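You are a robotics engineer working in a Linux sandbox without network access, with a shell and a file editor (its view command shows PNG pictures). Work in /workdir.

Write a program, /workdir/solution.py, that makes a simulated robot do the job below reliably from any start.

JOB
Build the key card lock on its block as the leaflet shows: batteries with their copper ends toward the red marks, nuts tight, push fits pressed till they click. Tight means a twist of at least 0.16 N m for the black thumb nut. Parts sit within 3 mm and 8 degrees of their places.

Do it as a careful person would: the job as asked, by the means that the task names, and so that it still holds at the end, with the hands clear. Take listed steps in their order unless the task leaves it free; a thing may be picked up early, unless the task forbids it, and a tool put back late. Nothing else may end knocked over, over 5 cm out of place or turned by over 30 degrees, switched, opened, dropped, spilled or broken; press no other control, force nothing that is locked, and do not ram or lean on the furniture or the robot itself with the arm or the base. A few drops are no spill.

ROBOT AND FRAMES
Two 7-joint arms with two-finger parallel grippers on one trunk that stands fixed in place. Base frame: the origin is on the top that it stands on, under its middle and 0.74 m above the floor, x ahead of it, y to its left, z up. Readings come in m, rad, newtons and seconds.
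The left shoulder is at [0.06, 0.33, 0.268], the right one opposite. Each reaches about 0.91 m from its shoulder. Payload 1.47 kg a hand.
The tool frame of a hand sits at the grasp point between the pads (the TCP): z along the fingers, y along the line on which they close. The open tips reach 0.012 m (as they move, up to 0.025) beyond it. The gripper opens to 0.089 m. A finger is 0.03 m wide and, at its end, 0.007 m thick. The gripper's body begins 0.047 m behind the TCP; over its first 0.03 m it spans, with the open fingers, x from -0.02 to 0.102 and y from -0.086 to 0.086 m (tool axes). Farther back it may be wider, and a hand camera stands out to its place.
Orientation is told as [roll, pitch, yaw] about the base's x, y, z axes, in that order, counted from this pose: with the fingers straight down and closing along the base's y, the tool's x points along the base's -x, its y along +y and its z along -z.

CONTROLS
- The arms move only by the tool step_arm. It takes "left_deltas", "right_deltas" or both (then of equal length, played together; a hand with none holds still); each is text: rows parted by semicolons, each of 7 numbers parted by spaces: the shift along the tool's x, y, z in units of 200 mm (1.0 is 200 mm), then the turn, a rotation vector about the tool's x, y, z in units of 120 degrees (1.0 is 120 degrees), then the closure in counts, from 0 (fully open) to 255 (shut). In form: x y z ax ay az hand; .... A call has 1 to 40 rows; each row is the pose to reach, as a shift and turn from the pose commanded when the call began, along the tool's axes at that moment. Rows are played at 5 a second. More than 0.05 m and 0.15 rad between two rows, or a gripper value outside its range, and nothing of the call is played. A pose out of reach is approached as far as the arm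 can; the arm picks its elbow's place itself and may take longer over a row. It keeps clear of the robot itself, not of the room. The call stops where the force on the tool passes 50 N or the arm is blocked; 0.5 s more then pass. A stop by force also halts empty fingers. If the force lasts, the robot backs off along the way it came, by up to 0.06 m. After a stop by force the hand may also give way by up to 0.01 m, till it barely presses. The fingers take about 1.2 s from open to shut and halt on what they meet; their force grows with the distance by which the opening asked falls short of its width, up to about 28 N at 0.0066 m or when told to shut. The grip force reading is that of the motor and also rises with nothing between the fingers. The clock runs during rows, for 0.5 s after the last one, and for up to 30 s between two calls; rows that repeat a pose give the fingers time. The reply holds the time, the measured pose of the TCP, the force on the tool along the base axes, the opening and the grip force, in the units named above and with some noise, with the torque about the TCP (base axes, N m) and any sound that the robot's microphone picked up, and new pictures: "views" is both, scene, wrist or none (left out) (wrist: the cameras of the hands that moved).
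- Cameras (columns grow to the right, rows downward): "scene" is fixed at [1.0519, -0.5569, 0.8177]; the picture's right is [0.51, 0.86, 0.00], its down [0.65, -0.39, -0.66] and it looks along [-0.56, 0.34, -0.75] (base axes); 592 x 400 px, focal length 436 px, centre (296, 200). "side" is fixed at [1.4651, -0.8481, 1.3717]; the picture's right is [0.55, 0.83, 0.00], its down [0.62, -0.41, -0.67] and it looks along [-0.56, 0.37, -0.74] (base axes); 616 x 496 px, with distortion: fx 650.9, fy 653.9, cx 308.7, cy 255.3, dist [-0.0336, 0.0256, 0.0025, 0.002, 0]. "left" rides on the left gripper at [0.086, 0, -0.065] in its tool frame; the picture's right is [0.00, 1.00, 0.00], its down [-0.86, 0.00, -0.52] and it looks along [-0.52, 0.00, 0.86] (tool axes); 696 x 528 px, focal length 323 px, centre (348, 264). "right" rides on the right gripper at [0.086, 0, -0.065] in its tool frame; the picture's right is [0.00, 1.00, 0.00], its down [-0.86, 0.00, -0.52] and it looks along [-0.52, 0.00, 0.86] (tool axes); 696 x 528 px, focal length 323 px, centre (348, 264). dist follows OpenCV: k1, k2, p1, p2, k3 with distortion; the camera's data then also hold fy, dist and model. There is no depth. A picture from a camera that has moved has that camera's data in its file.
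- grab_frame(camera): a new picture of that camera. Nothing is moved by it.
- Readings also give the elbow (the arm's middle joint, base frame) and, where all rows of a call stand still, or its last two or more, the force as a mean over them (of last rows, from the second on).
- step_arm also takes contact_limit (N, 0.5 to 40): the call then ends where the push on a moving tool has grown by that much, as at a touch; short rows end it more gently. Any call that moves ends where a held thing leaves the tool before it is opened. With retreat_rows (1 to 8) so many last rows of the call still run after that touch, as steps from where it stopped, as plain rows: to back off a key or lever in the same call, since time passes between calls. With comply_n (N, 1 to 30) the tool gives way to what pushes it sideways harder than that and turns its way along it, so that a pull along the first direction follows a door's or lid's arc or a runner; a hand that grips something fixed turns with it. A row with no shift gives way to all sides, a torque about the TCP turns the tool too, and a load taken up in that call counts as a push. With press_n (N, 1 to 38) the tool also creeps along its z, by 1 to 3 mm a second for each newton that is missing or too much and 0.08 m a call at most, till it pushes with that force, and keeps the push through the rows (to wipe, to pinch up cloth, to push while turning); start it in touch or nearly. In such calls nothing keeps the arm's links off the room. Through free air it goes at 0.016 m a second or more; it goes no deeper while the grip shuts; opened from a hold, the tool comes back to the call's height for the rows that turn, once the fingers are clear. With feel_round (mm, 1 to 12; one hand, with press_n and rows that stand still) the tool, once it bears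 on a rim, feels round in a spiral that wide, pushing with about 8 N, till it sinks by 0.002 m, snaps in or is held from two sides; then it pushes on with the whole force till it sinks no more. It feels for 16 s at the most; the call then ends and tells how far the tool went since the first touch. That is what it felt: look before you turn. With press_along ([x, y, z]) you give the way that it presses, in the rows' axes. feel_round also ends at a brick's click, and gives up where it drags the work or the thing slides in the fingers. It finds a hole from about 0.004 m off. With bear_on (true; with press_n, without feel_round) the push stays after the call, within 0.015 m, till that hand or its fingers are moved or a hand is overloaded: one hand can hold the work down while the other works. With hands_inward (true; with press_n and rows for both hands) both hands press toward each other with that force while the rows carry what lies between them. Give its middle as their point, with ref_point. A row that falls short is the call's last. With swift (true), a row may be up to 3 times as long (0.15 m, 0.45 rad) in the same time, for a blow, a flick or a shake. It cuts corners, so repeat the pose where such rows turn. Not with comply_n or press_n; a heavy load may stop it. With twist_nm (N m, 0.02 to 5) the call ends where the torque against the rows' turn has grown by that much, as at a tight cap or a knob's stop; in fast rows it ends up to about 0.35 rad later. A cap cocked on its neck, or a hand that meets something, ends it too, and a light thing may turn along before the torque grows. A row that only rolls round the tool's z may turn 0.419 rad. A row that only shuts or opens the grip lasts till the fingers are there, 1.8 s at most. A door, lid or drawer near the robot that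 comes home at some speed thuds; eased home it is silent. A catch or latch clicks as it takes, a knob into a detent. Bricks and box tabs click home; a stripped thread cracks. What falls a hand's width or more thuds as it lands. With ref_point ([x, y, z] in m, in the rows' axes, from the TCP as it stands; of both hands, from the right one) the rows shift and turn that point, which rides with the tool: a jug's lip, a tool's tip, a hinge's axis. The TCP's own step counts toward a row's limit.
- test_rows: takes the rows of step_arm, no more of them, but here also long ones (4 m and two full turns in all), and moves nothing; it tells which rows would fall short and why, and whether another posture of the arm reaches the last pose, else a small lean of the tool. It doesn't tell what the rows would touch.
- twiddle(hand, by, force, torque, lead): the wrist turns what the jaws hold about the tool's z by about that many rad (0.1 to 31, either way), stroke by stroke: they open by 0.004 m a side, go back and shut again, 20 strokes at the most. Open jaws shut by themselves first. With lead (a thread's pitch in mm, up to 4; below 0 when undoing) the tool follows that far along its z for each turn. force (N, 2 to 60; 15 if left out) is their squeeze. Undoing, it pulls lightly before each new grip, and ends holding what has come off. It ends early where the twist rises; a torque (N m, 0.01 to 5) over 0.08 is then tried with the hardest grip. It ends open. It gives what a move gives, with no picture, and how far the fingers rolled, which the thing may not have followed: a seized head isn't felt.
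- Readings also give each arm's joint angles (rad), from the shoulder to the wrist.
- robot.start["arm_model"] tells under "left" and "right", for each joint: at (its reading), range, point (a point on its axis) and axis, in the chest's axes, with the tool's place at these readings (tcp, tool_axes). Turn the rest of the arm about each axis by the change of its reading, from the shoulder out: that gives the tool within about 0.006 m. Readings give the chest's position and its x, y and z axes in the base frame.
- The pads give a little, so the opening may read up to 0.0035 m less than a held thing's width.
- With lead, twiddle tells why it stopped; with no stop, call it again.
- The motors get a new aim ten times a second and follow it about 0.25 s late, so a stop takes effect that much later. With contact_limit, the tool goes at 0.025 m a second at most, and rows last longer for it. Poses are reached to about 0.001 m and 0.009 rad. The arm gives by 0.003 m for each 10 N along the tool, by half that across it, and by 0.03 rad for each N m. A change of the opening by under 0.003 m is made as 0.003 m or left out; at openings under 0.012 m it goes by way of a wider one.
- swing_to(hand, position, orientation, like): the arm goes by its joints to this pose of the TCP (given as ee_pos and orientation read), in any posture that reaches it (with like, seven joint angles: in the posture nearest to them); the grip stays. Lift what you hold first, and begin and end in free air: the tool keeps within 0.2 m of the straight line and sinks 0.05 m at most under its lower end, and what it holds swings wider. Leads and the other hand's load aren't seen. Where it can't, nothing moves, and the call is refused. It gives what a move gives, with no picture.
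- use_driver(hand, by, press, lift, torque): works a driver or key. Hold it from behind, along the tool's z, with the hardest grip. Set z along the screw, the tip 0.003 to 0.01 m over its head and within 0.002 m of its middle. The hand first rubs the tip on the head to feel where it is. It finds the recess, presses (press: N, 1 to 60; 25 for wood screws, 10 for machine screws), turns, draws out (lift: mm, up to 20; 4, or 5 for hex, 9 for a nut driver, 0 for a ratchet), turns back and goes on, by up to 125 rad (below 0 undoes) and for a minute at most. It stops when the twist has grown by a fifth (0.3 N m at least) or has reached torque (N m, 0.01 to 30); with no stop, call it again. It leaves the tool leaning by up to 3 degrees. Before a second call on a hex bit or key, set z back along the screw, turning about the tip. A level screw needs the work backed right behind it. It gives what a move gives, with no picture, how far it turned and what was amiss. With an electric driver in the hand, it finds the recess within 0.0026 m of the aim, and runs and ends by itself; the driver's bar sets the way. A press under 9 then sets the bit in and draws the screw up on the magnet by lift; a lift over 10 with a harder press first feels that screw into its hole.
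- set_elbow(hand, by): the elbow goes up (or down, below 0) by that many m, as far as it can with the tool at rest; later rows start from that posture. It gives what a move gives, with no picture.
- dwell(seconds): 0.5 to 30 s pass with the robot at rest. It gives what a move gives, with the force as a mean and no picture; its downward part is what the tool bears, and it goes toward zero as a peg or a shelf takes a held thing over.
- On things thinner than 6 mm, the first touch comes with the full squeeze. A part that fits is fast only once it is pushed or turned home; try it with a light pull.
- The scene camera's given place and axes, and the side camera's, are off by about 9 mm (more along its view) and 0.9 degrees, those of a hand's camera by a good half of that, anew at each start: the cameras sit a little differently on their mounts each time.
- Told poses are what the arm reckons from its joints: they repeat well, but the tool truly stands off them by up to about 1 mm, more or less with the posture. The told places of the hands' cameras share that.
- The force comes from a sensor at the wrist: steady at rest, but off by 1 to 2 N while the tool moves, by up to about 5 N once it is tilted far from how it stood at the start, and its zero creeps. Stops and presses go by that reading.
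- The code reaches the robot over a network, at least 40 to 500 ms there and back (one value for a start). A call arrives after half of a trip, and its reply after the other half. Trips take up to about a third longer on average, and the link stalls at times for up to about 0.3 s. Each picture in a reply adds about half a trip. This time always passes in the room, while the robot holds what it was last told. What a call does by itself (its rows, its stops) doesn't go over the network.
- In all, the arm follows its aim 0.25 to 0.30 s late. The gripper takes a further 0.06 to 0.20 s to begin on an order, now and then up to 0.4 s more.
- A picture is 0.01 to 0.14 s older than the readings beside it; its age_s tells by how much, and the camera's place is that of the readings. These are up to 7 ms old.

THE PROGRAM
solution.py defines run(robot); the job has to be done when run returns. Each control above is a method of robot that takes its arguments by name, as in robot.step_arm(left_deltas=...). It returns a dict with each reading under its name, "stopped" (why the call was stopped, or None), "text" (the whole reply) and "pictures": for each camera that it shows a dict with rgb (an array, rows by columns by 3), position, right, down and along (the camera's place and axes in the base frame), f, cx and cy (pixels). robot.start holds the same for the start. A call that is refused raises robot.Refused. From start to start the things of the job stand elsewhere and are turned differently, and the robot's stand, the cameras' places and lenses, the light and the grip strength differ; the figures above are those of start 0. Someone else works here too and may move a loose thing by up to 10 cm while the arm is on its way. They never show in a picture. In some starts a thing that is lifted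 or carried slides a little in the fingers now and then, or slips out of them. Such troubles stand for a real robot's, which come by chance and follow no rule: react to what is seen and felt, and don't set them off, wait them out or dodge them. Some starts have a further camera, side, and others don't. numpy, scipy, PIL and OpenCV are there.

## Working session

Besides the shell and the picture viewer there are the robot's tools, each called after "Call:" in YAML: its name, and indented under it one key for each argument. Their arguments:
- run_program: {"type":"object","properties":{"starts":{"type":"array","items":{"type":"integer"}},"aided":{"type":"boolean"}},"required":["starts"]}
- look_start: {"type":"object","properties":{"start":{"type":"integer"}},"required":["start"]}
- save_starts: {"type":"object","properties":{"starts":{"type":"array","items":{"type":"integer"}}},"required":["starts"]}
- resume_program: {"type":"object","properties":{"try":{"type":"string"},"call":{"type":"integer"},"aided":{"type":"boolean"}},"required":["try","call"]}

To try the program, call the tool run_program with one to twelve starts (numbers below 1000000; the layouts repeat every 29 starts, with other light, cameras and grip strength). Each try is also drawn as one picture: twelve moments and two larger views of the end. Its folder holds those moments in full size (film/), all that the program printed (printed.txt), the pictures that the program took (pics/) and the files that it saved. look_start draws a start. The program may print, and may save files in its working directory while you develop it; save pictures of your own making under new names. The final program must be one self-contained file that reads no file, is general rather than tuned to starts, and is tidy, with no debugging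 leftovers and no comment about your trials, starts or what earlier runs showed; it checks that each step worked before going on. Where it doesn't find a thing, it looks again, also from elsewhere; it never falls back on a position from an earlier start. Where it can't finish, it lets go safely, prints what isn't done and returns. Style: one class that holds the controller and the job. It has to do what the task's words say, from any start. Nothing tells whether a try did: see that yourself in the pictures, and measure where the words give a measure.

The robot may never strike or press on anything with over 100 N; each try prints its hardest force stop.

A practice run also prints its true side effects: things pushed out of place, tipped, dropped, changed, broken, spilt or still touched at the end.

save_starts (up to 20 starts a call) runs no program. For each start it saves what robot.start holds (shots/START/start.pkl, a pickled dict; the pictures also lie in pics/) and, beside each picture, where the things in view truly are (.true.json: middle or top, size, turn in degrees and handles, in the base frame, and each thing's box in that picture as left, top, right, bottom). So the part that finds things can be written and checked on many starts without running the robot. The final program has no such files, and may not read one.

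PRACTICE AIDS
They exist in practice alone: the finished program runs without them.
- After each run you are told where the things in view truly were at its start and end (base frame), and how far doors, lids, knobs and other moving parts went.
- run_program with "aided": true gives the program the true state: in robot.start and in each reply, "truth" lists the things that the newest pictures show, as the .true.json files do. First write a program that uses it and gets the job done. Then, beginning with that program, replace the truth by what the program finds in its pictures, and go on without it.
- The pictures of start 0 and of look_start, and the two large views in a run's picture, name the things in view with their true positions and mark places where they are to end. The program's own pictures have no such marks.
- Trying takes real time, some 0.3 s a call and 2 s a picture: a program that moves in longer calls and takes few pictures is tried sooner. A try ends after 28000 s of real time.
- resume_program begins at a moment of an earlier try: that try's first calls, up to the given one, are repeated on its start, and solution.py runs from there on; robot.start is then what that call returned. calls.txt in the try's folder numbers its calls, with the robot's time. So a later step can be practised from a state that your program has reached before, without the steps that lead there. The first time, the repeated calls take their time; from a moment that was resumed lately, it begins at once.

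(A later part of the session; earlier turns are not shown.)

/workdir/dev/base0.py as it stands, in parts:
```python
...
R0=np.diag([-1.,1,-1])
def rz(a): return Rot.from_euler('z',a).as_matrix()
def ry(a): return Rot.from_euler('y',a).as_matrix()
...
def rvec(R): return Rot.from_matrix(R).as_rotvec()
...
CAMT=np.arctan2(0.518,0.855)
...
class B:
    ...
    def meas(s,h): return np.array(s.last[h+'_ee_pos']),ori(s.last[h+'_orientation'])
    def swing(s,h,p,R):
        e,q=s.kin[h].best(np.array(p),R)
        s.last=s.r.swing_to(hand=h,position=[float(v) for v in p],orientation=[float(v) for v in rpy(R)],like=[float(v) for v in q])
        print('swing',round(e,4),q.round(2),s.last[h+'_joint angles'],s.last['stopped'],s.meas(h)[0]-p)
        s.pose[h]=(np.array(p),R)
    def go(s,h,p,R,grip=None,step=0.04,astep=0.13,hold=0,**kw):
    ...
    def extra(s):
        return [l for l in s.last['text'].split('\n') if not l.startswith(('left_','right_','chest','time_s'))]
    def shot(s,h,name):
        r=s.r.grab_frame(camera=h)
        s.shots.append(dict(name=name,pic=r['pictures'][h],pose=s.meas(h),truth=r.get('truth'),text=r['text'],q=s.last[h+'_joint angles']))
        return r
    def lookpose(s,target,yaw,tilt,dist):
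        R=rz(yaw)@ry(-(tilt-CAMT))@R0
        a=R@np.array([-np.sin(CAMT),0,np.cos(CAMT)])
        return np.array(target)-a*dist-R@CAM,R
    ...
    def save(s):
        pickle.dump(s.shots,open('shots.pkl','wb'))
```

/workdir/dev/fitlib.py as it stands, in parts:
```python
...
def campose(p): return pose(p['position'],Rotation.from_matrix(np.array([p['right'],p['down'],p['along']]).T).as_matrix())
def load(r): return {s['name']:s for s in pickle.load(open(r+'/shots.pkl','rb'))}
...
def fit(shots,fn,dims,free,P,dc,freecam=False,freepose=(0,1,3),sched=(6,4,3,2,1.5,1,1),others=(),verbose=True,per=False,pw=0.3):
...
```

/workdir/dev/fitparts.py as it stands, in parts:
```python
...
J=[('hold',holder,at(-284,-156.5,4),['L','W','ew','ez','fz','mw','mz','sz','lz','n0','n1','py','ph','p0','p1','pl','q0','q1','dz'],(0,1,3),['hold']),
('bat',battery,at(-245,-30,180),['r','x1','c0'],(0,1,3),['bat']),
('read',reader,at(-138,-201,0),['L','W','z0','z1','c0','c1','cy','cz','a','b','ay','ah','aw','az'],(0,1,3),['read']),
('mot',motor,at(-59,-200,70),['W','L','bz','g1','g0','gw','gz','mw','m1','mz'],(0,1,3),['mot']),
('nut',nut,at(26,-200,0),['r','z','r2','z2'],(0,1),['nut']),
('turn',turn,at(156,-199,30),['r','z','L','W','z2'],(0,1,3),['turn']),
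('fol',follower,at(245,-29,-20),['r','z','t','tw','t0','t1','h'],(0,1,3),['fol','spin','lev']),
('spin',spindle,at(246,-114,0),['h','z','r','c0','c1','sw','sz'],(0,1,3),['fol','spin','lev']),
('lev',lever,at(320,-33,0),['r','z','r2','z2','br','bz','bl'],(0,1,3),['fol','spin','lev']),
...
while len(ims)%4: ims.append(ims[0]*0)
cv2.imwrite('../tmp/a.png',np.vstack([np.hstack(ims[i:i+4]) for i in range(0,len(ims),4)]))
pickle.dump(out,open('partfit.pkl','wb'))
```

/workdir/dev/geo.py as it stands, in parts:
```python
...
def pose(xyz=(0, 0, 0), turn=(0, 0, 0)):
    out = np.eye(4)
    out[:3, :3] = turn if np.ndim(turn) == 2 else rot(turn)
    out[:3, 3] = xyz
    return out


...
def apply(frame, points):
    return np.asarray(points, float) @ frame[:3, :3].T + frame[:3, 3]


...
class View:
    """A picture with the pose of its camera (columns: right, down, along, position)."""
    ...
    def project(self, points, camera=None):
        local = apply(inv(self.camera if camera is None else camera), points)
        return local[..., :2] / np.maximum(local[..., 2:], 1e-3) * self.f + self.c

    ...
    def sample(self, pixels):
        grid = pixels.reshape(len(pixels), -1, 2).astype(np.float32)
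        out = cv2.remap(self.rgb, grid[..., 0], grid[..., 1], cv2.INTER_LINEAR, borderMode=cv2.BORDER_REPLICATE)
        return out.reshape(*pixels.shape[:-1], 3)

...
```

View /workdir/tmp/a.png

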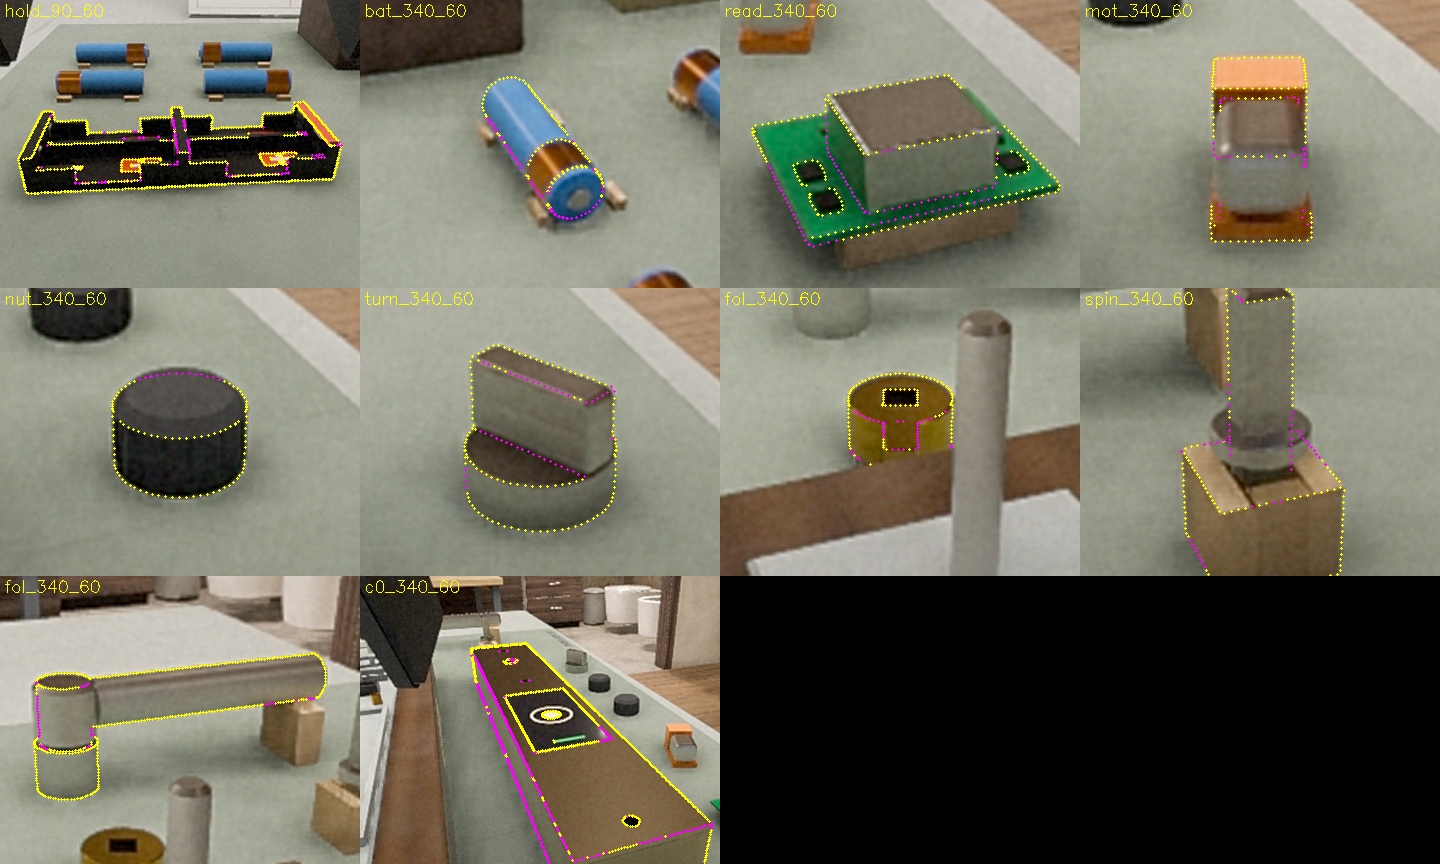

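```bash
cd /workdir/dev; python - <<'E'
from fitlib import *; from parts0 import *
np.set_printoptions(suppress=True,linewidth=160)
S=load('../runs/006_start0')
sh=[s for n,s in S.items() if n[0]=='b' and n[1] in '0123']
d,P,dc=pickle.load(open('blockfit2.pkl','rb'))
for k in d:
    if k[-1]=='z': d[k]+=1.2
d['pz']=44; dc[2]-=1.3
allk=[k for k in d if k not in('ri','pz')]
d,P,dc=fit(sh,block,d,allk,P,dc,True,sched=(3,2,2,1.5,1,1),per=30)
print(np.array([s['shift'] for s in sh]).std(0)*1e3)
pickle.dump((d,P,dc),open('blockfit2.pkl','wb'))
E
sed -i "s/\['r','z','r2','z2'\],(0,1)/['r','z'],(0,1)/; s/'r','c0','c1','sw'/'r','c1','sw'/; s/\['r','x1','c0'\]/['r','zc','x1','c0']/" fitparts.py; python fitparts.py | cut -c1-220 | sed 's/ dc .*//'
```

```text
block n 61089 med 0.27 P [581.08 -97.3    8.     8.25] dc [ 0.94  3.03 -3.86 -0.57  0.25  0.55]
   wx=179.44, wy=47.49, wz=40.42, px=157.50, py=24.85, f0=-139.94, f1=-14.53, fy=23.35, fw=3.54, fz=47.57, sx=-2.12, sy=16.02, sr=2.68, sz=50.35, k0=16.00, k1=27.77, ky=15.36, kw=2.85, kz=50.62, t0=-149.38, t1=38.89, tr=4.45, tz=71.11, hr=2.45, hz=84.67, m0=45.92, m1=67.90, my=19.02, mw=2.73, mz=48.47, nx=78.47, ny=7.19, nr=1.90, nz=55.10, rx=99.06, rr=16.31, rz=47.31, qx=138.05, qr=2.96, qz=83.09
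[0.25379583 0.2491159  0.24891621]
holder n 9724 med 0.21 P [ 321.63 -291.8     8.     12.24]
   L=59.49, W=19.52, ew=4.53, ez=15.45, fz=3.77, mw=2.24, mz=15.27, sz=10.36, lz=3.58, n0=16.38, n1=40.80, py=9.09, ph=4.30, p0=-16.25, p1=40.91, pl=7.86, q0=-43.36, q1=13.76, dz=10.04
   rel [-284.7 -155.3    0. ] 4.0
battery n 1257 med 0.22 P [ 342.52 -160.53    8.    188.21]
   r=6.80, zc=7.65, x1=22.27, c0=9.87
   rel [-245.2  -28.4    0. ] 180.0
reader n 2340 med 0.17 P [ 472.51 -315.5     8.      8.22]
   L=17.95, W=20.98, z0=8.37, z1=9.91, c0=-15.05, c1=5.07, cy=11.01, cz=20.56, a=-10.50, b=-1.49, ay=16.01, ah=2.46, aw=1.97, az=11.23
   rel [-138.7 -200.4    0. ] -0.0
motor n 1256 med 0.21 P [ 550.65 -303.96    8.     78.12]
   W=7.59, L=15.89, bz=3.21, g1=-4.10, g0=-16.07, gw=7.97, gz=17.50, mw=7.07, m1=14.29, mz=14.92
   rel [ -59.8 -200.2    0. ] 69.9
nut n 924 med 0.21 P [ 634.79 -291.8     8.      8.25]
   r=11.18, z=11.31
   rel [  25.3 -200.2    0. ] 0.0
turn n 843 med 0.32 P [ 763.2  -272.99    8.     38.25]
   r=12.82, z=9.28, L=12.48, W=3.33, z2=22.89
   rel [ 155. -200.    0.] 30.0
follower n 900 med 0.19 P [827.67 -92.     8.   -11.84]
   r=12.64, z=13.20, t=-23.83, tw=3.85, t0=5.23, t1=12.99, h=4.18
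   rel [244.8 -30.1   0. ] -20.1
spindle n 1047 med 0.14 P [ 839.9  -176.34    8.      8.32]
   h=4.01, z=50.03, r=8.28, c1=26.13, sw=10.69, sz=17.98
   rel [ 244.8 -115.3    0. ] 0.1
lever n 1768 med 0.14 P [902.81 -86.19   8.     8.17]
   r=11.88, z=18.91, r2=9.95, z2=42.65, br=8.96, bz=33.20, bl=-107.35
   rel [320.  -35.1   0. ] -0.1
cover n 17327 med 0.16 P [ 597.91 -213.15    8.      8.25]
   L=162.21, W=28.94, z=34.37, p0=-80.02, p1=9.93, pw=21.95, h0=-149.21, h1=39.10, h2=99.31, h3=138.43, r0=3.35, r2=6.50, r3=3.93, cx=-35.06, cr=5.83, g=-71.96, gw=1.10, gl=8.96
   rel [   0.  -117.1    0. ] 0.0
```

```bash
cd /workdir
cat dev/base0.py > solution.py; cat >> solution.py <<'E'
def run(robot):
    b=B(robot); H='right'; D=np.radians
    R=rz(D(180))@R0
    b.swing(H,[0.47,-0.2,0.3],R)
    P=np.array([0.42,-0.23,0.0])
    b.swing(H,[0.42,-0.23,0.25],rz(D(98))@R0); R=rz(D(98))@R0
    p,Rl=b.pose['left']
    b.go('left',p+[0,0,0.05],Rl)
    # touch the mat
    P=np.array([0.42,-0.30,0.0]); R=rz(D(98))@R0
    P=np.array([0.87,-0.3,0]); P=np.array([0.405,-0.115-0.16,0])
    R=rz(D(188))@R0; P=np.array([0.415,-0.255,0])
    b.go(H,P+[0,0,0.2],R); b.go(H,P+[0,0,0.05],R)
    for g in(0,45,90,140,190,230,255):
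        b.go(H,P+[0,0,0.042],R,grip=g,hold=7)
        m0=b.meas(H)[0]; w=b.last[H+'_gripper_width']
        b.go(H,P+[0,0,0.012],R,step=0.002,contact_limit=3)
        print(g,w,m0-P,b.meas(H)[0]-P,b.last[H+'_force'],b.last[H+'_grip_force'],b.extra())
        b.last=robot.dwell(seconds=0.5); print('   dwell',b.meas(H)[0]-P,b.last[H+'_force'],b.last.get(H+'_mean force'))
        if g in(0,90,190,255): b.shot(H,'own%d'%g)
    b.go(H,P+[0,0,0.05],R,hold=2)
    for d in (0.001,0.0005,0.0002,-0.0002,-0.0005,-0.001,0):
        b.go(H,P+[d,d,0.05+d],R); print('fine',d,((b.meas(H)[0]-P)*1e3).round(2),b.last[H+'_orientation'])
    b.go(H,[0.42,-0.25,0.3],R)
    G=np.array([0.4,-0.2,0.33])
    b.go(H,G,R)
    Rl=rz(D(-90))@ry(-(D(90)-CAMT))@R0
    pl,Rl=b.lookpose(G+[0,0,0.05],D(-90),D(90),0.3)
    b.swing('left',pl,Rl)
    for yaw in(180,270):
        for g in((0,90,190,255) if yaw==270 else (0,255)):
            b.go(H,G,rz(D(yaw))@R0,grip=g,hold=7); r=b.shot('left','g%d_%d'%(yaw,g)); b.shots[-1]['rpose']=b.meas(H); b.shots[-1]['w']=b.last['right_gripper_width']
    print(b.last['text'])
    b.save()
E
```

```text
(no output)
```

Call:
run_program:
  starts: [0]
  aided: true

```text
start 0: the program ran to its end; ended at 85 s after 53 calls; force stops 0; side effects: none; picture: runs/007_start0/film.png
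truly, at the start (base frame, m): lock test block middle [0.581, -0.098, 0.051], turned 8.0 degrees; brass follower middle [0.822, -0.091, 0.015], turned -12.0 degrees; square spindle middle [0.84, -0.176, 0.033], turned 8.0 degrees; lock cover middle [0.598, -0.213, 0.025], turned 8.0 degrees; battery holder middle [0.321, -0.292, 0.016], turned 12.0 degrees; lock battery middle [0.258, -0.173, 0.015], turned 8.0 degrees; lock battery middle [0.342, -0.161, 0.015], turned -172.0 degrees; lock battery middle [0.266, -0.228, 0.015], turned -172.0 degrees; lock battery middle [0.35, -0.215, 0.015], turned 8.0 degrees; card reader module middle [0.472, -0.316, 0.019], turned 8.0 degrees; clutch motor middle [0.55, -0.304, 0.017], turned 78.0 degrees; black thumb nut middle [0.634, -0.292, 0.015], turned 8.0 degrees; black thumb nut middle [0.696, -0.283, 0.015], turned 8.0 degrees; lever handle middle [0.909, -0.135, 0.029], turned 8.0 degrees; privacy turn middle [0.763, -0.273, 0.02], turned 38.0 degrees; door lock leaflet middle [0.492, 0.119, 0.133], turned 5.0 degrees
truly, at the end (base frame, m): lock test block middle [0.581, -0.098, 0.051], turned 8.0 degrees; brass follower middle [0.822, -0.091, 0.015], turned -12.0 degrees; square spindle middle [0.84, -0.176, 0.033], turned 8.0 degrees; lock cover middle [0.598, -0.213, 0.025], turned 8.0 degrees; battery holder middle [0.321, -0.292, 0.016], turned 12.0 degrees; lock battery middle [0.258, -0.173, 0.015], turned 8.0 degrees; lock battery middle [0.342, -0.161, 0.015], turned -172.0 degrees; lock battery middle [0.266, -0.228, 0.015], turned -172.0 degrees; lock battery middle [0.35, -0.215, 0.015], turned 8.0 degrees; card reader module middle [0.472, -0.316, 0.019], turned 8.0 degrees; clutch motor middle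 [0.55, -0.304, 0.017], turned 78.0 degrees; black thumb nut middle [0.634, -0.292, 0.015], turned 8.0 degrees; black thumb nut middle [0.696, -0.283, 0.015], turned 8.0 degrees; lever handle middle [0.91, -0.135, 0.029], turned 8.0 degrees; privacy turn middle [0.763, -0.273, 0.02], turned 38.0 degrees; door lock leaflet middle [0.492, 0.119, 0.133], turned 5.0 degrees
, 0.45]
STOP stopped in row 6 (right hand): the force on the tool changed by as much as was asked; the commanded pose now lies on the row's line, as far along as the tool got
230 0.008 [-0.0007 -0.0006  0.0412] [-0.0004 -0.0006  0.0334] [-0.2, -0.2, 0.6] 0.0 ["right joints allow a turn about the tool's z of: [2.967, -3.142]", "stopped in row 6 (right hand): the force on the tool changed by as much as was asked; the commanded pose now lies on the row's line, as far along as the tool got"]
   dwell [-0.0003 -0.0005  0.0334] [0.1, -0.1, 0.4] [-0.14, -0.07, 0.45]
STOP stopped in row 7 (right hand): the force on the tool changed by as much as was asked; the commanded pose now lies on the row's line, as far along as the tool got
255 0.0 [-1.00e-04 -3.00e-04  4.22e-02] [ 0.0004 -0.0004  0.0327] [-0.7, 0.1, 0.7] 21.8 ["right joints allow a turn about the tool's z of: [2.967, -3.142]", "stopped in row 7 (right hand): the force on the tool changed by as much as was asked; the commanded pose now lies on the row's line, as far along as the tool got"]
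   dwell [ 0.0005 -0.0004  0.0327] [-0.4, 0.2, 0.1] [-0.26, 0.1, 0.45]
fine 0.001 [ 0.5  2.  50.9] [0.004, 0.007, -2.993]
fine 0.0005 [-0.3  1.2 51. ] [0.004, 0.007, -2.995]
fine 0.0002 [-0.3  1.3 51. ] [0.004, 0.007, -2.995]
fine -0.0002 [-0.7  0.1 49.6] [0.004, 0.007, -2.995]
fine -0.0005 [-0.7  0.2 49.7] [0.004, 0.007, -2.995]
fine -0.001 [-1.1 -0.7 48.7] [0.004, 0.007, -2.995]
fine 0 [-0.8  0.3 49.8] [0.004, 0.007, -2.995]
swing 0.0 [ 0.6  -0.39 -0.14  2.22  1.03  1.03  1.59] [0.579, -0.389, -0.12, 2.213, 1.037, 1.031, 1.588] None [ 5.55111512e-17 -5.44394043e-04 -7.29807682e-05]
time_s: 85.3
left_ee_pos: [0.4, -0.0007, 0.4199]
left_orientation: [0.002, -1.025, -1.572]
left_force: [0.4, 0.7, -0.1]
left_mean force: [0.35, 0.73, -0.17]
left_moment: [-0.05, 0.04, -0.07]
left_gripper_width: 0.0888
left_grip_force: 0.1
left_joint angles: [0.579, -0.389, -0.12, 2.213, 1.037, 1.031, 1.588]
left_elbow: [0.0111, 0.3701, 0.5588]
right_ee_pos: [0.3982, -0.1988, 0.3295]
right_orientation: [0.004, -0.004, -1.567]
right_force: [-0.2, 0.2, 0.0]
right_mean force: [0.02, 0.13, 0.03]
right_moment: [-0.03, -0.04, -0.01]
right_gripper_width: 0.0
right_grip_force: 22.1
right_joint angles: [0.7, -0.412, -0.262, 2.138, -0.11, 1.403, -1.098]
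right_elbow: [0.015, -0.386, 0.557]
right joints allow a turn about the tool's z of: [4.363, -3.142]
chest position: [0.0001, -0.0, 0.268]
chest axes: [[1.0, 0.0, 0.0], [0.0, 1.0, 0.0], [0.0, 0.0, 1.0]]
```

```bash
cd /workdir; grep -v "^STOP\|^left\|^right\|^fine" runs/007_start0/printed.txt | cut -c1-110 | head -20; cd dev; python - <<'E'
from fitlib import *
S=load('../runs/007_start0'); ims=[]
for n in('g180_0','g180_255','g270_0','g270_90','g270_190','g270_255'):
    s=S[n]; v=View(s['pic'],campose(s['pic'])); T=pose(*s['rpose'])
    a,z=np.meshgrid(np.arange(-120,120,0.6),np.arange(-230,40,0.6))
    P=np.zeros(a.shape+(3,)); P[...,0 if n[1]=='1' else 1]=a; P[...,2]=z
    im=v.sample(v.project(apply(T,P/1e3)))[:,:,::-1]; im=np.ascontiguousarray((255*(im/255)**0.7).astype(np.uint8))
    for k in range(-100,101,20): cv2.line(im,(int((k+120)/.6),0),(int((k+120)/.6),450),(0,0,255) if k==0 else (255,200,0),1)
    for k in range(-220,41,20): cv2.line(im,(0,int((k+230)/.6)),(400,int((k+230)/.6)),(0,0,255) if k==0 else (255,200,0),1)
    cv2.putText(im,'%s w=%.1f'%(n,s['w']*1e3),(4,16),0,0.55,(0,0,255),2); ims.append(im)
cv2.imwrite('../tmp/a.png',np.vstack([np.hstack(ims[:3]),np.hstack(ims[3:])]))
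E
```

```text
swing 0.0 [ 0.31 -0.17 -0.    2.01  0.    1.29  0.31] [0.339, -0.169, -0.03, 2.019, -0.005, 1.29, 0.314] None 
swing 0.0 [ 0.27 -0.34  0.    2.32  0.    1.16  1.7 ] [0.229, -0.34, 0.038, 2.318, 0.014, 1.161, 1.696] None [
0 0.0888 [-0.0004 -0.0003  0.0419] [0.0003 0.0002 0.0208] [-0.1, -0.3, 0.2] 0.0 ["right joints allow a turn ab
   dwell [0.0003 0.0002 0.0208] [0.2, -0.4, 0.4] [0.02, -0.34, 0.31]
45 0.0728 [-0.0004  0.      0.0415] [1.00e-04 1.00e-04 2.62e-02] [-0.3, 0.1, 0.9] 0.2 ["right joints allow a t
   dwell [0.0001 0.     0.0262] [-0.1, 0.3, 0.5] [0.02, 0.16, 0.77]
90 0.058 [-0.0007 -0.0005  0.0422] [-0.0002 -0.0006  0.0298] [-0.1, 0.2, 0.5] 0.1 ["right joints allow a turn 
   dwell [-0.0002 -0.0006  0.0298] [0.2, 0.2, 0.4] [0.01, 0.0, 0.37]
140 0.04 [-0.0003  0.0003  0.0415] [0.0001 0.0002 0.0326] [-0.2, -0.4, 1.0] 0.0 ["right joints allow a turn ab
   dwell [0.0002 0.0003 0.0326] [-0.1, -0.1, 0.6] [-0.17, -0.06, 0.6]
190 0.0228 [-0.0005  0.0005  0.0422] [0.     0.0005 0.0336] [-0.2, 0.0, 0.7] 0.0 ["right joints allow a turn a
   dwell [0.0001 0.0005 0.0336] [-0.4, 0.0, 0.7] [-0.34, -0.06, 0.45]
230 0.008 [-0.0007 -0.0006  0.0412] [-0.0004 -0.0006  0.0334] [-0.2, -0.2, 0.6] 0.0 ["right joints allow a tur
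   dwell [-0.0003 -0.0005  0.0334] [0.1, -0.1, 0.4] [-0.14, -0.07, 0.45]
255 0.0 [-1.00e-04 -3.00e-04  4.22e-02] [ 0.0004 -0.0004  0.0327] [-0.7, 0.1, 0.7] 21.8 ["right joints allow a
   dwell [ 0.0005 -0.0004  0.0327] [-0.4, 0.2, 0.1] [-0.26, 0.1, 0.45]
swing 0.0 [ 0.6  -0.39 -0.14  2.22  1.03  1.03  1.59] [0.579, -0.389, -0.12, 2.213, 1.037, 1.031, 1.588] None 
time_s: 85.3
chest position: [0.0001, -0.0, 0.268]
chest axes: [[1.0, 0.0, 0.0], [0.0, 1.0, 0.0], [0.0, 0.0, 1.0]]
```

View /workdir/tmp/a.png

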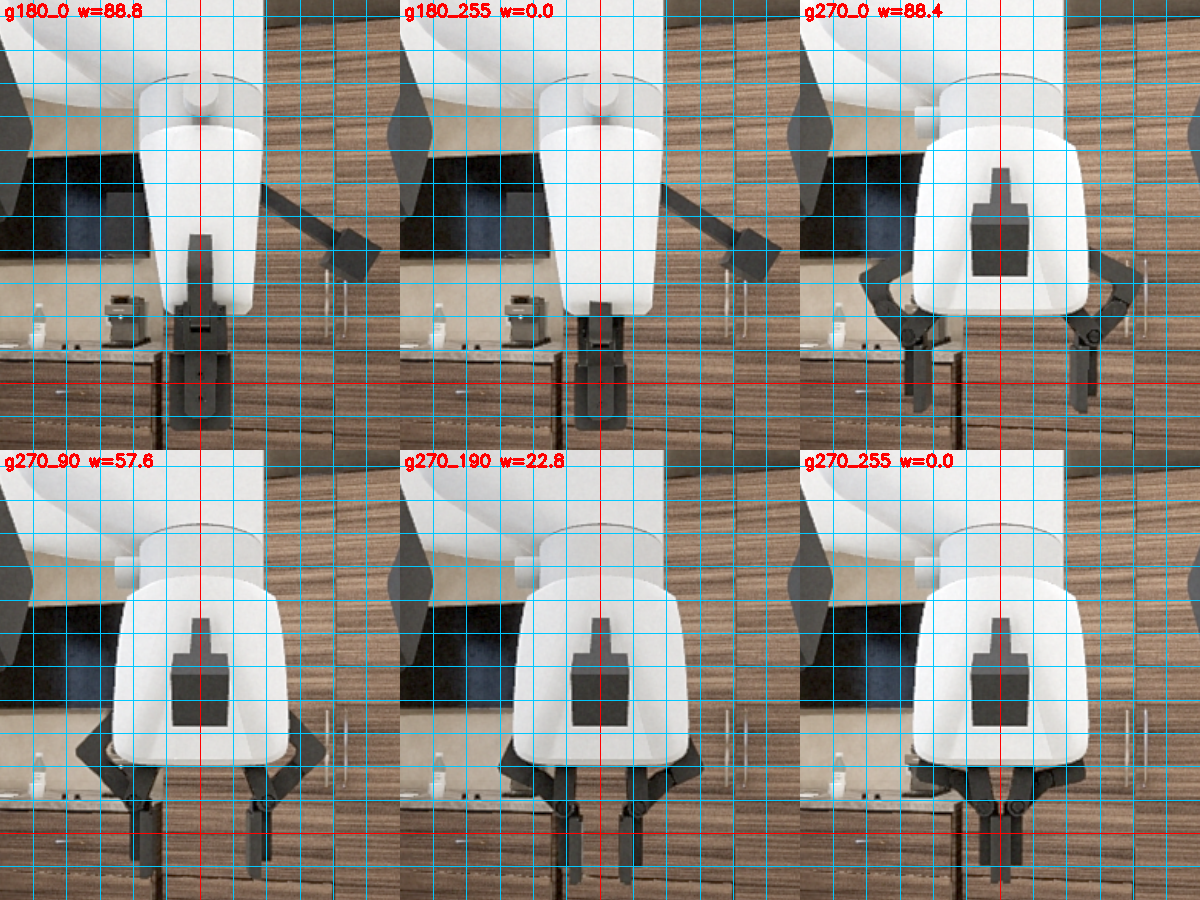

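```bash
cd /workdir
cat dev/base0.py > solution.py; cat >> solution.py <<'E'
def run(robot):
    b=B(robot); H='right'; D=np.radians
    R=rz(D(188))@R0; P=np.array([0.6,-0.25,0.15])
    b.swing(H,P+[0,0,0.1],R)
    b.go(H,P,R)
    def rep(t,c): print(t,((b.meas(H)[0]-c)*1e3).round(1),(rvec(b.meas(H)[1]@R.T)*1e3).round(1),b.last[H+'_joint angles'])
    rep('start',P)
    for ax in range(3):
        for k in list(range(1,9))+list(range(7,-1,-1)):
            c=P+np.eye(3)[ax]*0.0003*k; b.go(H,c,R); rep('ax%d %d'%(ax,k),c)
    rng=np.random.default_rng(0)
    for k in range(10):
        c=P+rng.normal(size=3)*0.002
        b.go(H,c+[0,0,0.02],R); b.go(H,c,R,step=0.004); rep('down',c)
        b.go(H,c,R,hold=4); rep('  wait',c)
E
```

```text
(no output)
```

Call:
run_program:
  starts: [0]

```text
start 0: the program ran to its end; ended at 84 s after 80 calls; force stops 0; side effects: none; picture: runs/008_start0/film.png
truly, at the start (base frame, m): lock test block middle [0.581, -0.098, 0.051], turned 8.0 degrees; brass follower middle [0.822, -0.091, 0.015], turned -12.0 degrees; square spindle middle [0.84, -0.176, 0.033], turned 8.0 degrees; lock cover middle [0.598, -0.213, 0.025], turned 8.0 degrees; battery holder middle [0.321, -0.292, 0.016], turned 12.0 degrees; lock battery middle [0.258, -0.173, 0.015], turned 8.0 degrees; lock battery middle [0.342, -0.161, 0.015], turned -172.0 degrees; lock battery middle [0.266, -0.228, 0.015], turned -172.0 degrees; lock battery middle [0.35, -0.215, 0.015], turned 8.0 degrees; card reader module middle [0.472, -0.316, 0.019], turned 8.0 degrees; clutch motor middle [0.55, -0.304, 0.017], turned 78.0 degrees; black thumb nut middle [0.634, -0.292, 0.015], turned 8.0 degrees; black thumb nut middle [0.696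, -0.283, 0.015], turned 8.0 degrees; lever handle middle [0.909, -0.135, 0.029], turned 8.0 degrees; privacy turn middle [0.763, -0.273, 0.02], turned 38.0 degrees; door lock leaflet middle [0.492, 0.119, 0.133], turned 5.0 degrees
truly, at the end (base frame, m): lock test block middle [0.581, -0.098, 0.051], turned 8.0 degrees; brass follower middle [0.822, -0.091, 0.015], turned -12.0 degrees; square spindle middle [0.84, -0.176, 0.033], turned 8.0 degrees; lock cover middle [0.598, -0.213, 0.025], turned 8.0 degrees; battery holder middle [0.321, -0.292, 0.016], turned 12.0 degrees; lock battery middle [0.258, -0.173, 0.015], turned 8.0 degrees; lock battery middle [0.342, -0.161, 0.015], turned -172.0 degrees; lock battery middle [0.266, -0.228, 0.015], turned -172.0 degrees; lock battery middle [0.35, -0.215, 0.015], turned 8.0 degrees; card reader module middle [0.472, -0.316, 0.019], turned 8.0 degrees; clutch motor middle [0.55, -0.304, 0.017], turned 78.0 degrees; black thumb nut middle [0.634, -0.292, 0.015], turned 8.0 degrees; black thumb nut middle [0.696, -0.283, 0.015], turned 8.0 degrees; lever handle middle [0.909, -0.135, 0.029], turned 8.0 degrees; privacy turn middle [0.763, -0.273, 0.02], turned 38.0 degrees; door lock kit board middle [0.592, -0.172, 0.016], turned 8.0 degrees
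.3  4. ] [0.178, 0.325, -0.033, 1.847, 0.01, 0.97, -0.002]
ax2 6 [-0.1  0.1 -0.3] [-2.  -0.3  4. ] [0.178, 0.326, -0.033, 1.847, 0.01, 0.969, -0.002]
ax2 5 [0.1 0.1 0.3] [-2.  -0.3  4. ] [0.178, 0.326, -0.033, 1.847, 0.01, 0.969, -0.002]
ax2 4 [0.  0.1 0.5] [-2.  -0.3  4. ] [0.178, 0.326, -0.033, 1.847, 0.01, 0.969, -0.002]
ax2 3 [ 0.  -0.1 -0.2] [-2.  -0.3  4. ] [0.178, 0.328, -0.033, 1.848, 0.01, 0.965, -0.002]
ax2 2 [ 0.  -0.1  0.2] [-2.  -0.3  4. ] [0.178, 0.328, -0.033, 1.848, 0.01, 0.965, -0.002]
ax2 1 [ 0.  -0.1  0.5] [-2.  -0.3  4. ] [0.178, 0.328, -0.033, 1.848, 0.01, 0.965, -0.002]
ax2 0 [-0.2  0.1 -0.5] [-2.  -0.3  4. ] [0.178, 0.33, -0.033, 1.848, 0.01, 0.963, -0.002]
down [ 0.3 -0.3  0.1] [-2.  -0.3  4. ] [0.176, 0.328, -0.031, 1.845, 0.01, 0.969, -0.003]
  wait [ 0.3 -0.4  0.3] [-2.  -0.3  4. ] [0.176, 0.328, -0.031, 1.845, 0.01, 0.969, -0.003]
down [-0.1  0.3 -0.1] [-2.  -0.3  4. ] [0.175, 0.328, -0.031, 1.848, 0.009, 0.965, -0.003]
  wait [-0.2  0.3 -0.1] [-2.  -0.3  4. ] [0.175, 0.328, -0.031, 1.848, 0.009, 0.965, -0.003]
down [-0.1  0.4 -0.4] [-2.  -0.3  4. ] [0.176, 0.34, -0.028, 1.836, 0.009, 0.965, 0.002]
  wait [-0.   0.4  0.1] [-2.  -0.3  4. ] [0.176, 0.34, -0.028, 1.836, 0.009, 0.965, 0.002]
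down [0.4 0.  0.3] [-2.  -0.3  4. ] [0.173, 0.321, -0.03, 1.859, 0.009, 0.962, -0.003]
  wait [0.4 0.  0.5] [-2.  -0.3  4. ] [0.173, 0.321, -0.03, 1.859, 0.009, 0.962, -0.003]
down [ 0.1 -0.2 -0. ] [-2.  -0.3  4. ] [0.173, 0.318, -0.028, 1.873, 0.007, 0.951, 0.0]
  wait [ 0.1 -0.2 -0. ] [-2.  -0.3  4. ] [0.173, 0.318, -0.028, 1.874, 0.007, 0.951, 0.0]
down [-0.2 -0.2  0.2] [-2.  -0.3  4. ] [0.169, 0.325, -0.026, 1.857, 0.007, 0.962, -0.002]
  wait [-0.2 -0.2  0.1] [-2.  -0.3  4. ] [0.169, 0.325, -0.026, 1.857, 0.007, 0.96, -0.002]
down [ 0.1  0.  -0. ] [-2.  -0.3  4. ] [0.173, 0.333, -0.024, 1.843, 0.007, 0.965, 0.003]
  wait [-0.   0.1 -0.1] [-2.  -0.3  4. ] [0.173, 0.333, -0.024, 1.845, 0.007, 0.965, 0.003]
down [-0.4  0.3 -0.8] [-2.  -0.3  4. ] [0.168, 0.337, -0.024, 1.838, 0.007, 0.969, -0.003]
  wait [-0.3 -0.1 -0. ] [-2.  -0.3  4. ] [0.168, 0.335, -0.024, 1.838, 0.007, 0.969, -0.003]
down [-0.   0.2 -0. ] [-2.  -0.3  4. ] [0.169, 0.337, -0.023, 1.841, 0.007, 0.963, 0.0]
  wait [-0.1  0.2 -0.1] [-2.  -0.3  4. ] [0.169, 0.337, -0.023, 1.843, 0.007, 0.963, 0.0]
down [ 0.2 -0.6  0.4] [-2.  -0.3  4. ] [0.166, 0.323, -0.023, 1.855, 0.005, 0.963, -0.002]
  wait [ 0.2 -0.6  0.6] [-2.  -0.3  4. ] [0.166, 0.321, -0.023, 1.855, 0.005, 0.963, -0.002]
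```

```bash
cd /workdir; cat runs/008_start0/printed.txt | cut -c1-120
```

```text
swing 0.0 [0.15 0.24 0.   1.67 0.   1.23 0.01] [0.182, 0.243, -0.037, 1.676, 0.007, 1.223, 0.002] None [-2.e-04 -1.e-04 
start [0.  0.3 0.8] [-2.  -0.3  4. ] [0.178, 0.328, -0.033, 1.848, 0.01, 0.965, -0.002]
ax0 1 [-0.3  0.1  0. ] [-2.  -0.3  4. ] [0.178, 0.328, -0.033, 1.85, 0.01, 0.963, -0.002]
ax0 2 [-0.6  0.1  0.2] [-2.  -0.3  4. ] [0.178, 0.328, -0.033, 1.85, 0.01, 0.963, -0.002]
ax0 3 [ 0.3  0.3 -0.2] [-2.  -0.3  4. ] [0.178, 0.333, -0.033, 1.843, 0.01, 0.967, -0.002]
ax0 4 [ 0.   0.2 -0.1] [-2.  -0.3  4. ] [0.178, 0.333, -0.033, 1.843, 0.01, 0.967, -0.002]
ax0 5 [-0.3  0.2 -0.1] [-2.  -0.3  4. ] [0.178, 0.333, -0.033, 1.843, 0.01, 0.967, -0.002]
ax0 6 [-0.6  0.2 -0.1] [-2.  -0.3  4. ] [0.178, 0.333, -0.033, 1.843, 0.01, 0.967, -0.002]
ax0 7 [ 0.1 -0.3  0. ] [-2.  -0.3  4. ] [0.176, 0.335, -0.033, 1.84, 0.01, 0.967, -0.003]
ax0 8 [-0.3 -0.1  0. ] [-2.  -0.3  4. ] [0.178, 0.335, -0.033, 1.84, 0.01, 0.967, -0.003]
ax0 7 [ 0.  -0.1  0.1] [-2.  -0.3  4. ] [0.178, 0.335, -0.033, 1.84, 0.01, 0.967, -0.003]
ax0 6 [ 0.3 -0.1  0.1] [-2.  -0.3  4. ] [0.178, 0.335, -0.033, 1.84, 0.01, 0.967, -0.003]
ax0 5 [ 0.6 -0.1  0. ] [-2.  -0.3  4. ] [0.178, 0.335, -0.033, 1.84, 0.01, 0.967, -0.003]
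ax0 4 [0.  0.6 0. ] [-2.  -0.3  4. ] [0.178, 0.333, -0.033, 1.843, 0.01, 0.965, -0.002]
ax0 3 [ 0.4  0.4 -0.1] [-2.  -0.3  4. ] [0.178, 0.333, -0.033, 1.843, 0.01, 0.965, -0.002]
ax0 2 [ 0.7  0.4 -0.1] [-2.  -0.3  4. ] [0.178, 0.333, -0.033, 1.843, 0.01, 0.965, -0.002]
ax0 1 [-0.4 -0.2 -0.1] [-2.  -0.3  4. ] [0.178, 0.328, -0.033, 1.85, 0.01, 0.963, -0.002]
ax0 0 [-0.2 -0.2 -0.2] [-2.  -0.3  4. ] [0.178, 0.328, -0.033, 1.85, 0.01, 0.963, -0.002]
ax1 1 [-0.2 -0.5 -0.2] [-2.  -0.3  4. ] [0.178, 0.328, -0.033, 1.85, 0.01, 0.963, -0.002]
ax1 2 [-0.2 -0.8 -0.2] [-2.  -0.3  4. ] [0.178, 0.328, -0.033, 1.85, 0.01, 0.963, -0.002]
ax1 3 [ 0.3  0.2 -0.2] [-2.  -0.3  4. ] [0.18, 0.33, -0.033, 1.847, 0.01, 0.965, 0.0]
ax1 4 [-0.7  0.4 -0.1] [-2.  -0.3  4. ] [0.18, 0.328, -0.031, 1.85, 0.01, 0.963, 0.0]
ax1 5 [-0.7  0.  -0.2] [-2.  -0.3  4. ] [0.18, 0.328, -0.033, 1.85, 0.01, 0.963, 0.0]
ax1 6 [-0.7 -0.3 -0.2] [-2.  -0.3  4. ] [0.18, 0.328, -0.033, 1.85, 0.01, 0.963, 0.0]
ax1 7 [ 0.2  0.1 -0.2] [-2.  -0.3  4. ] [0.182, 0.33, -0.031, 1.847, 0.01, 0.963, 0.002]
ax1 8 [ 0.2 -0.3 -0.2] [-2.  -0.3  4. ] [0.18, 0.33, -0.031, 1.847, 0.01, 0.963, 0.002]
ax1 7 [ 0.2  0.  -0.2] [-2.  -0.3  4. ] [0.18, 0.33, -0.031, 1.847, 0.01, 0.963, 0.002]
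ax1 6 [ 0.2  0.3 -0.2] [-2.  -0.3  4. ] [0.18, 0.33, -0.031, 1.847, 0.01, 0.963, 0.002]
ax1 5 [-0.4 -0.3 -0.3] [-2.  -0.3  4. ] [0.18, 0.328, -0.033, 1.85, 0.01, 0.963, 0.0]
ax1 4 [-0.4  0.2 -0.3] [-2.  -0.3  4. ] [0.18, 0.328, -0.031, 1.85, 0.01, 0.963, 0.0]
ax1 3 [-0.4  0.5 -0.3] [-2.  -0.3  4. ] [0.18, 0.328, -0.031, 1.85, 0.01, 0.963, 0.0]
ax1 2 [ 0.2  0.1 -0.2] [-2.  -0.3  4. ] [0.178, 0.332, -0.033, 1.847, 0.01, 0.965, 0.0]
ax1 1 [ 0.  -0.4 -0.2] [-2.  -0.3  4. ] [0.178, 0.328, -0.033, 1.85, 0.01, 0.963, -0.002]
ax1 0 [ 0.   0.  -0.2] [-2.  -0.3  4. ] [0.178, 0.328, -0.033, 1.85, 0.01, 0.963, -0.002]
ax2 1 [-0.1  0.   0.2] [-2.  -0.3  4. ] [0.178, 0.328, -0.033, 1.848, 0.01, 0.965, -0.002]
ax2 2 [-0.1  0.  -0.1] [-2.  -0.3  4. ] [0.178, 0.328, -0.033, 1.848, 0.01, 0.965, -0.002]
ax2 3 [-0.1  0.  -0.5] [-2.  -0.3  4. ] [0.178, 0.328, -0.033, 1.848, 0.01, 0.965, -0.002]
ax2 4 [-0.1  0.  -0.8] [-2.  -0.3  4. ] [0.178, 0.328, -0.033, 1.848, 0.01, 0.965, -0.002]
ax2 5 [0.  0.2 0.1] [-2.  -0.3  4. ] [0.178, 0.326, -0.033, 1.847, 0.01, 0.969, -0.002]
ax2 6 [ 0.   0.2 -0.3] [-2.  -0.3  4. ] [0.178, 0.326, -0.033, 1.847, 0.01, 0.969, -0.002]
ax2 7 [ 0.   0.1 -0.6] [-2.  -0.3  4. ] [0.178, 0.326, -0.033, 1.847, 0.01, 0.969, -0.002]
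ax2 8 [0.  0.  0.3] [-2.  -0.3  4. ] [0.178, 0.325, -0.033, 1.847, 0.01, 0.97, -0.002]
ax2 7 [0.  0.  0.5] [-2.  -0.3  4. ] [0.178, 0.325, -0.033, 1.847, 0.01, 0.97, -0.002]
ax2 6 [-0.1  0.1 -0.3] [-2.  -0.3  4. ] [0.178, 0.326, -0.033, 1.847, 0.01, 0.969, -0.002]
ax2 5 [0.1 0.1 0.3] [-2.  -0.3  4. ] [0.178, 0.326, -0.033, 1.847, 0.01, 0.969, -0.002]
ax2 4 [0.  0.1 0.5] [-2.  -0.3  4. ] [0.178, 0.326, -0.033, 1.847, 0.01, 0.969, -0.002]
ax2 3 [ 0.  -0.1 -0.2] [-2.  -0.3  4. ] [0.178, 0.328, -0.033, 1.848, 0.01, 0.965, -0.002]
ax2 2 [ 0.  -0.1  0.2] [-2.  -0.3  4. ] [0.178, 0.328, -0.033, 1.848, 0.01, 0.965, -0.002]
ax2 1 [ 0.  -0.1  0.5] [-2.  -0.3  4. ] [0.178, 0.328, -0.033, 1.848, 0.01, 0.965, -0.002]
ax2 0 [-0.2  0.1 -0.5] [-2.  -0.3  4. ] [0.178, 0.33, -0.033, 1.848, 0.01, 0.963, -0.002]
down [ 0.3 -0.3  0.1] [-2.  -0.3  4. ] [0.176, 0.328, -0.031, 1.845, 0.01, 0.969, -0.003]
  wait [ 0.3 -0.4  0.3] [-2.  -0.3  4. ] [0.176, 0.328, -0.031, 1.845, 0.01, 0.969, -0.003]
down [-0.1  0.3 -0.1] [-2.  -0.3  4. ] [0.175, 0.328, -0.031, 1.848, 0.009, 0.965, -0.003]
  wait [-0.2  0.3 -0.1] [-2.  -0.3  4. ] [0.175, 0.328, -0.031, 1.848, 0.009, 0.965, -0.003]
down [-0.1  0.4 -0.4] [-2.  -0.3  4. ] [0.176, 0.34, -0.028, 1.836, 0.009, 0.965, 0.002]
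  wait [-0.   0.4  0.1] [-2.  -0.3  4. ] [0.176, 0.34, -0.028, 1.836, 0.009, 0.965, 0.002]
down [0.4 0.  0.3] [-2.  -0.3  4. ] [0.173, 0.321, -0.03, 1.859, 0.009, 0.962, -0.003]
  wait [0.4 0.  0.5] [-2.  -0.3  4. ] [0.173, 0.321, -0.03, 1.859, 0.009, 0.962, -0.003]
down [ 0.1 -0.2 -0. ] [-2.  -0.3  4. ] [0.173, 0.318, -0.028, 1.873, 0.007, 0.951, 0.0]
  wait [ 0.1 -0.2 -0. ] [-2.  -0.3  4. ] [0.173, 0.318, -0.028, 1.874, 0.007, 0.951, 0.0]
down [-0.2 -0.2  0.2] [-2.  -0.3  4. ] [0.169, 0.325, -0.026, 1.857, 0.007, 0.962, -0.002]
  wait [-0.2 -0.2  0.1] [-2.  -0.3  4. ] [0.169, 0.325, -0.026, 1.857, 0.007, 0.96, -0.002]
down [ 0.1  0.  -0. ] [-2.  -0.3  4. ] [0.173, 0.333, -0.024, 1.843, 0.007, 0.965, 0.003]
  wait [-0.   0.1 -0.1] [-2.  -0.3  4. ] [0.173, 0.333, -0.024, 1.845, 0.007, 0.965, 0.003]
down [-0.4  0.3 -0.8] [-2.  -0.3  4. ] [0.168, 0.337, -0.024, 1.838, 0.007, 0.969, -0.003]
  wait [-0.3 -0.1 -0. ] [-2.  -0.3  4. ] [0.168, 0.335, -0.024, 1.838, 0.007, 0.969, -0.003]
down [-0.   0.2 -0. ] [-2.  -0.3  4. ] [0.169, 0.337, -0.023, 1.841, 0.007, 0.963, 0.0]
  wait [-0.1  0.2 -0.1] [-2.  -0.3  4. ] [0.169, 0.337, -0.023, 1.843, 0.007, 0.963, 0.0]
down [ 0.2 -0.6  0.4] [-2.  -0.3  4. ] [0.166, 0.323, -0.023, 1.855, 0.005, 0.963, -0.002]
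  wait [ 0.2 -0.6  0.6] [-2.  -0.3  4. ] [0.166, 0.321, -0.023, 1.855, 0.005, 0.963, -0.002]
```

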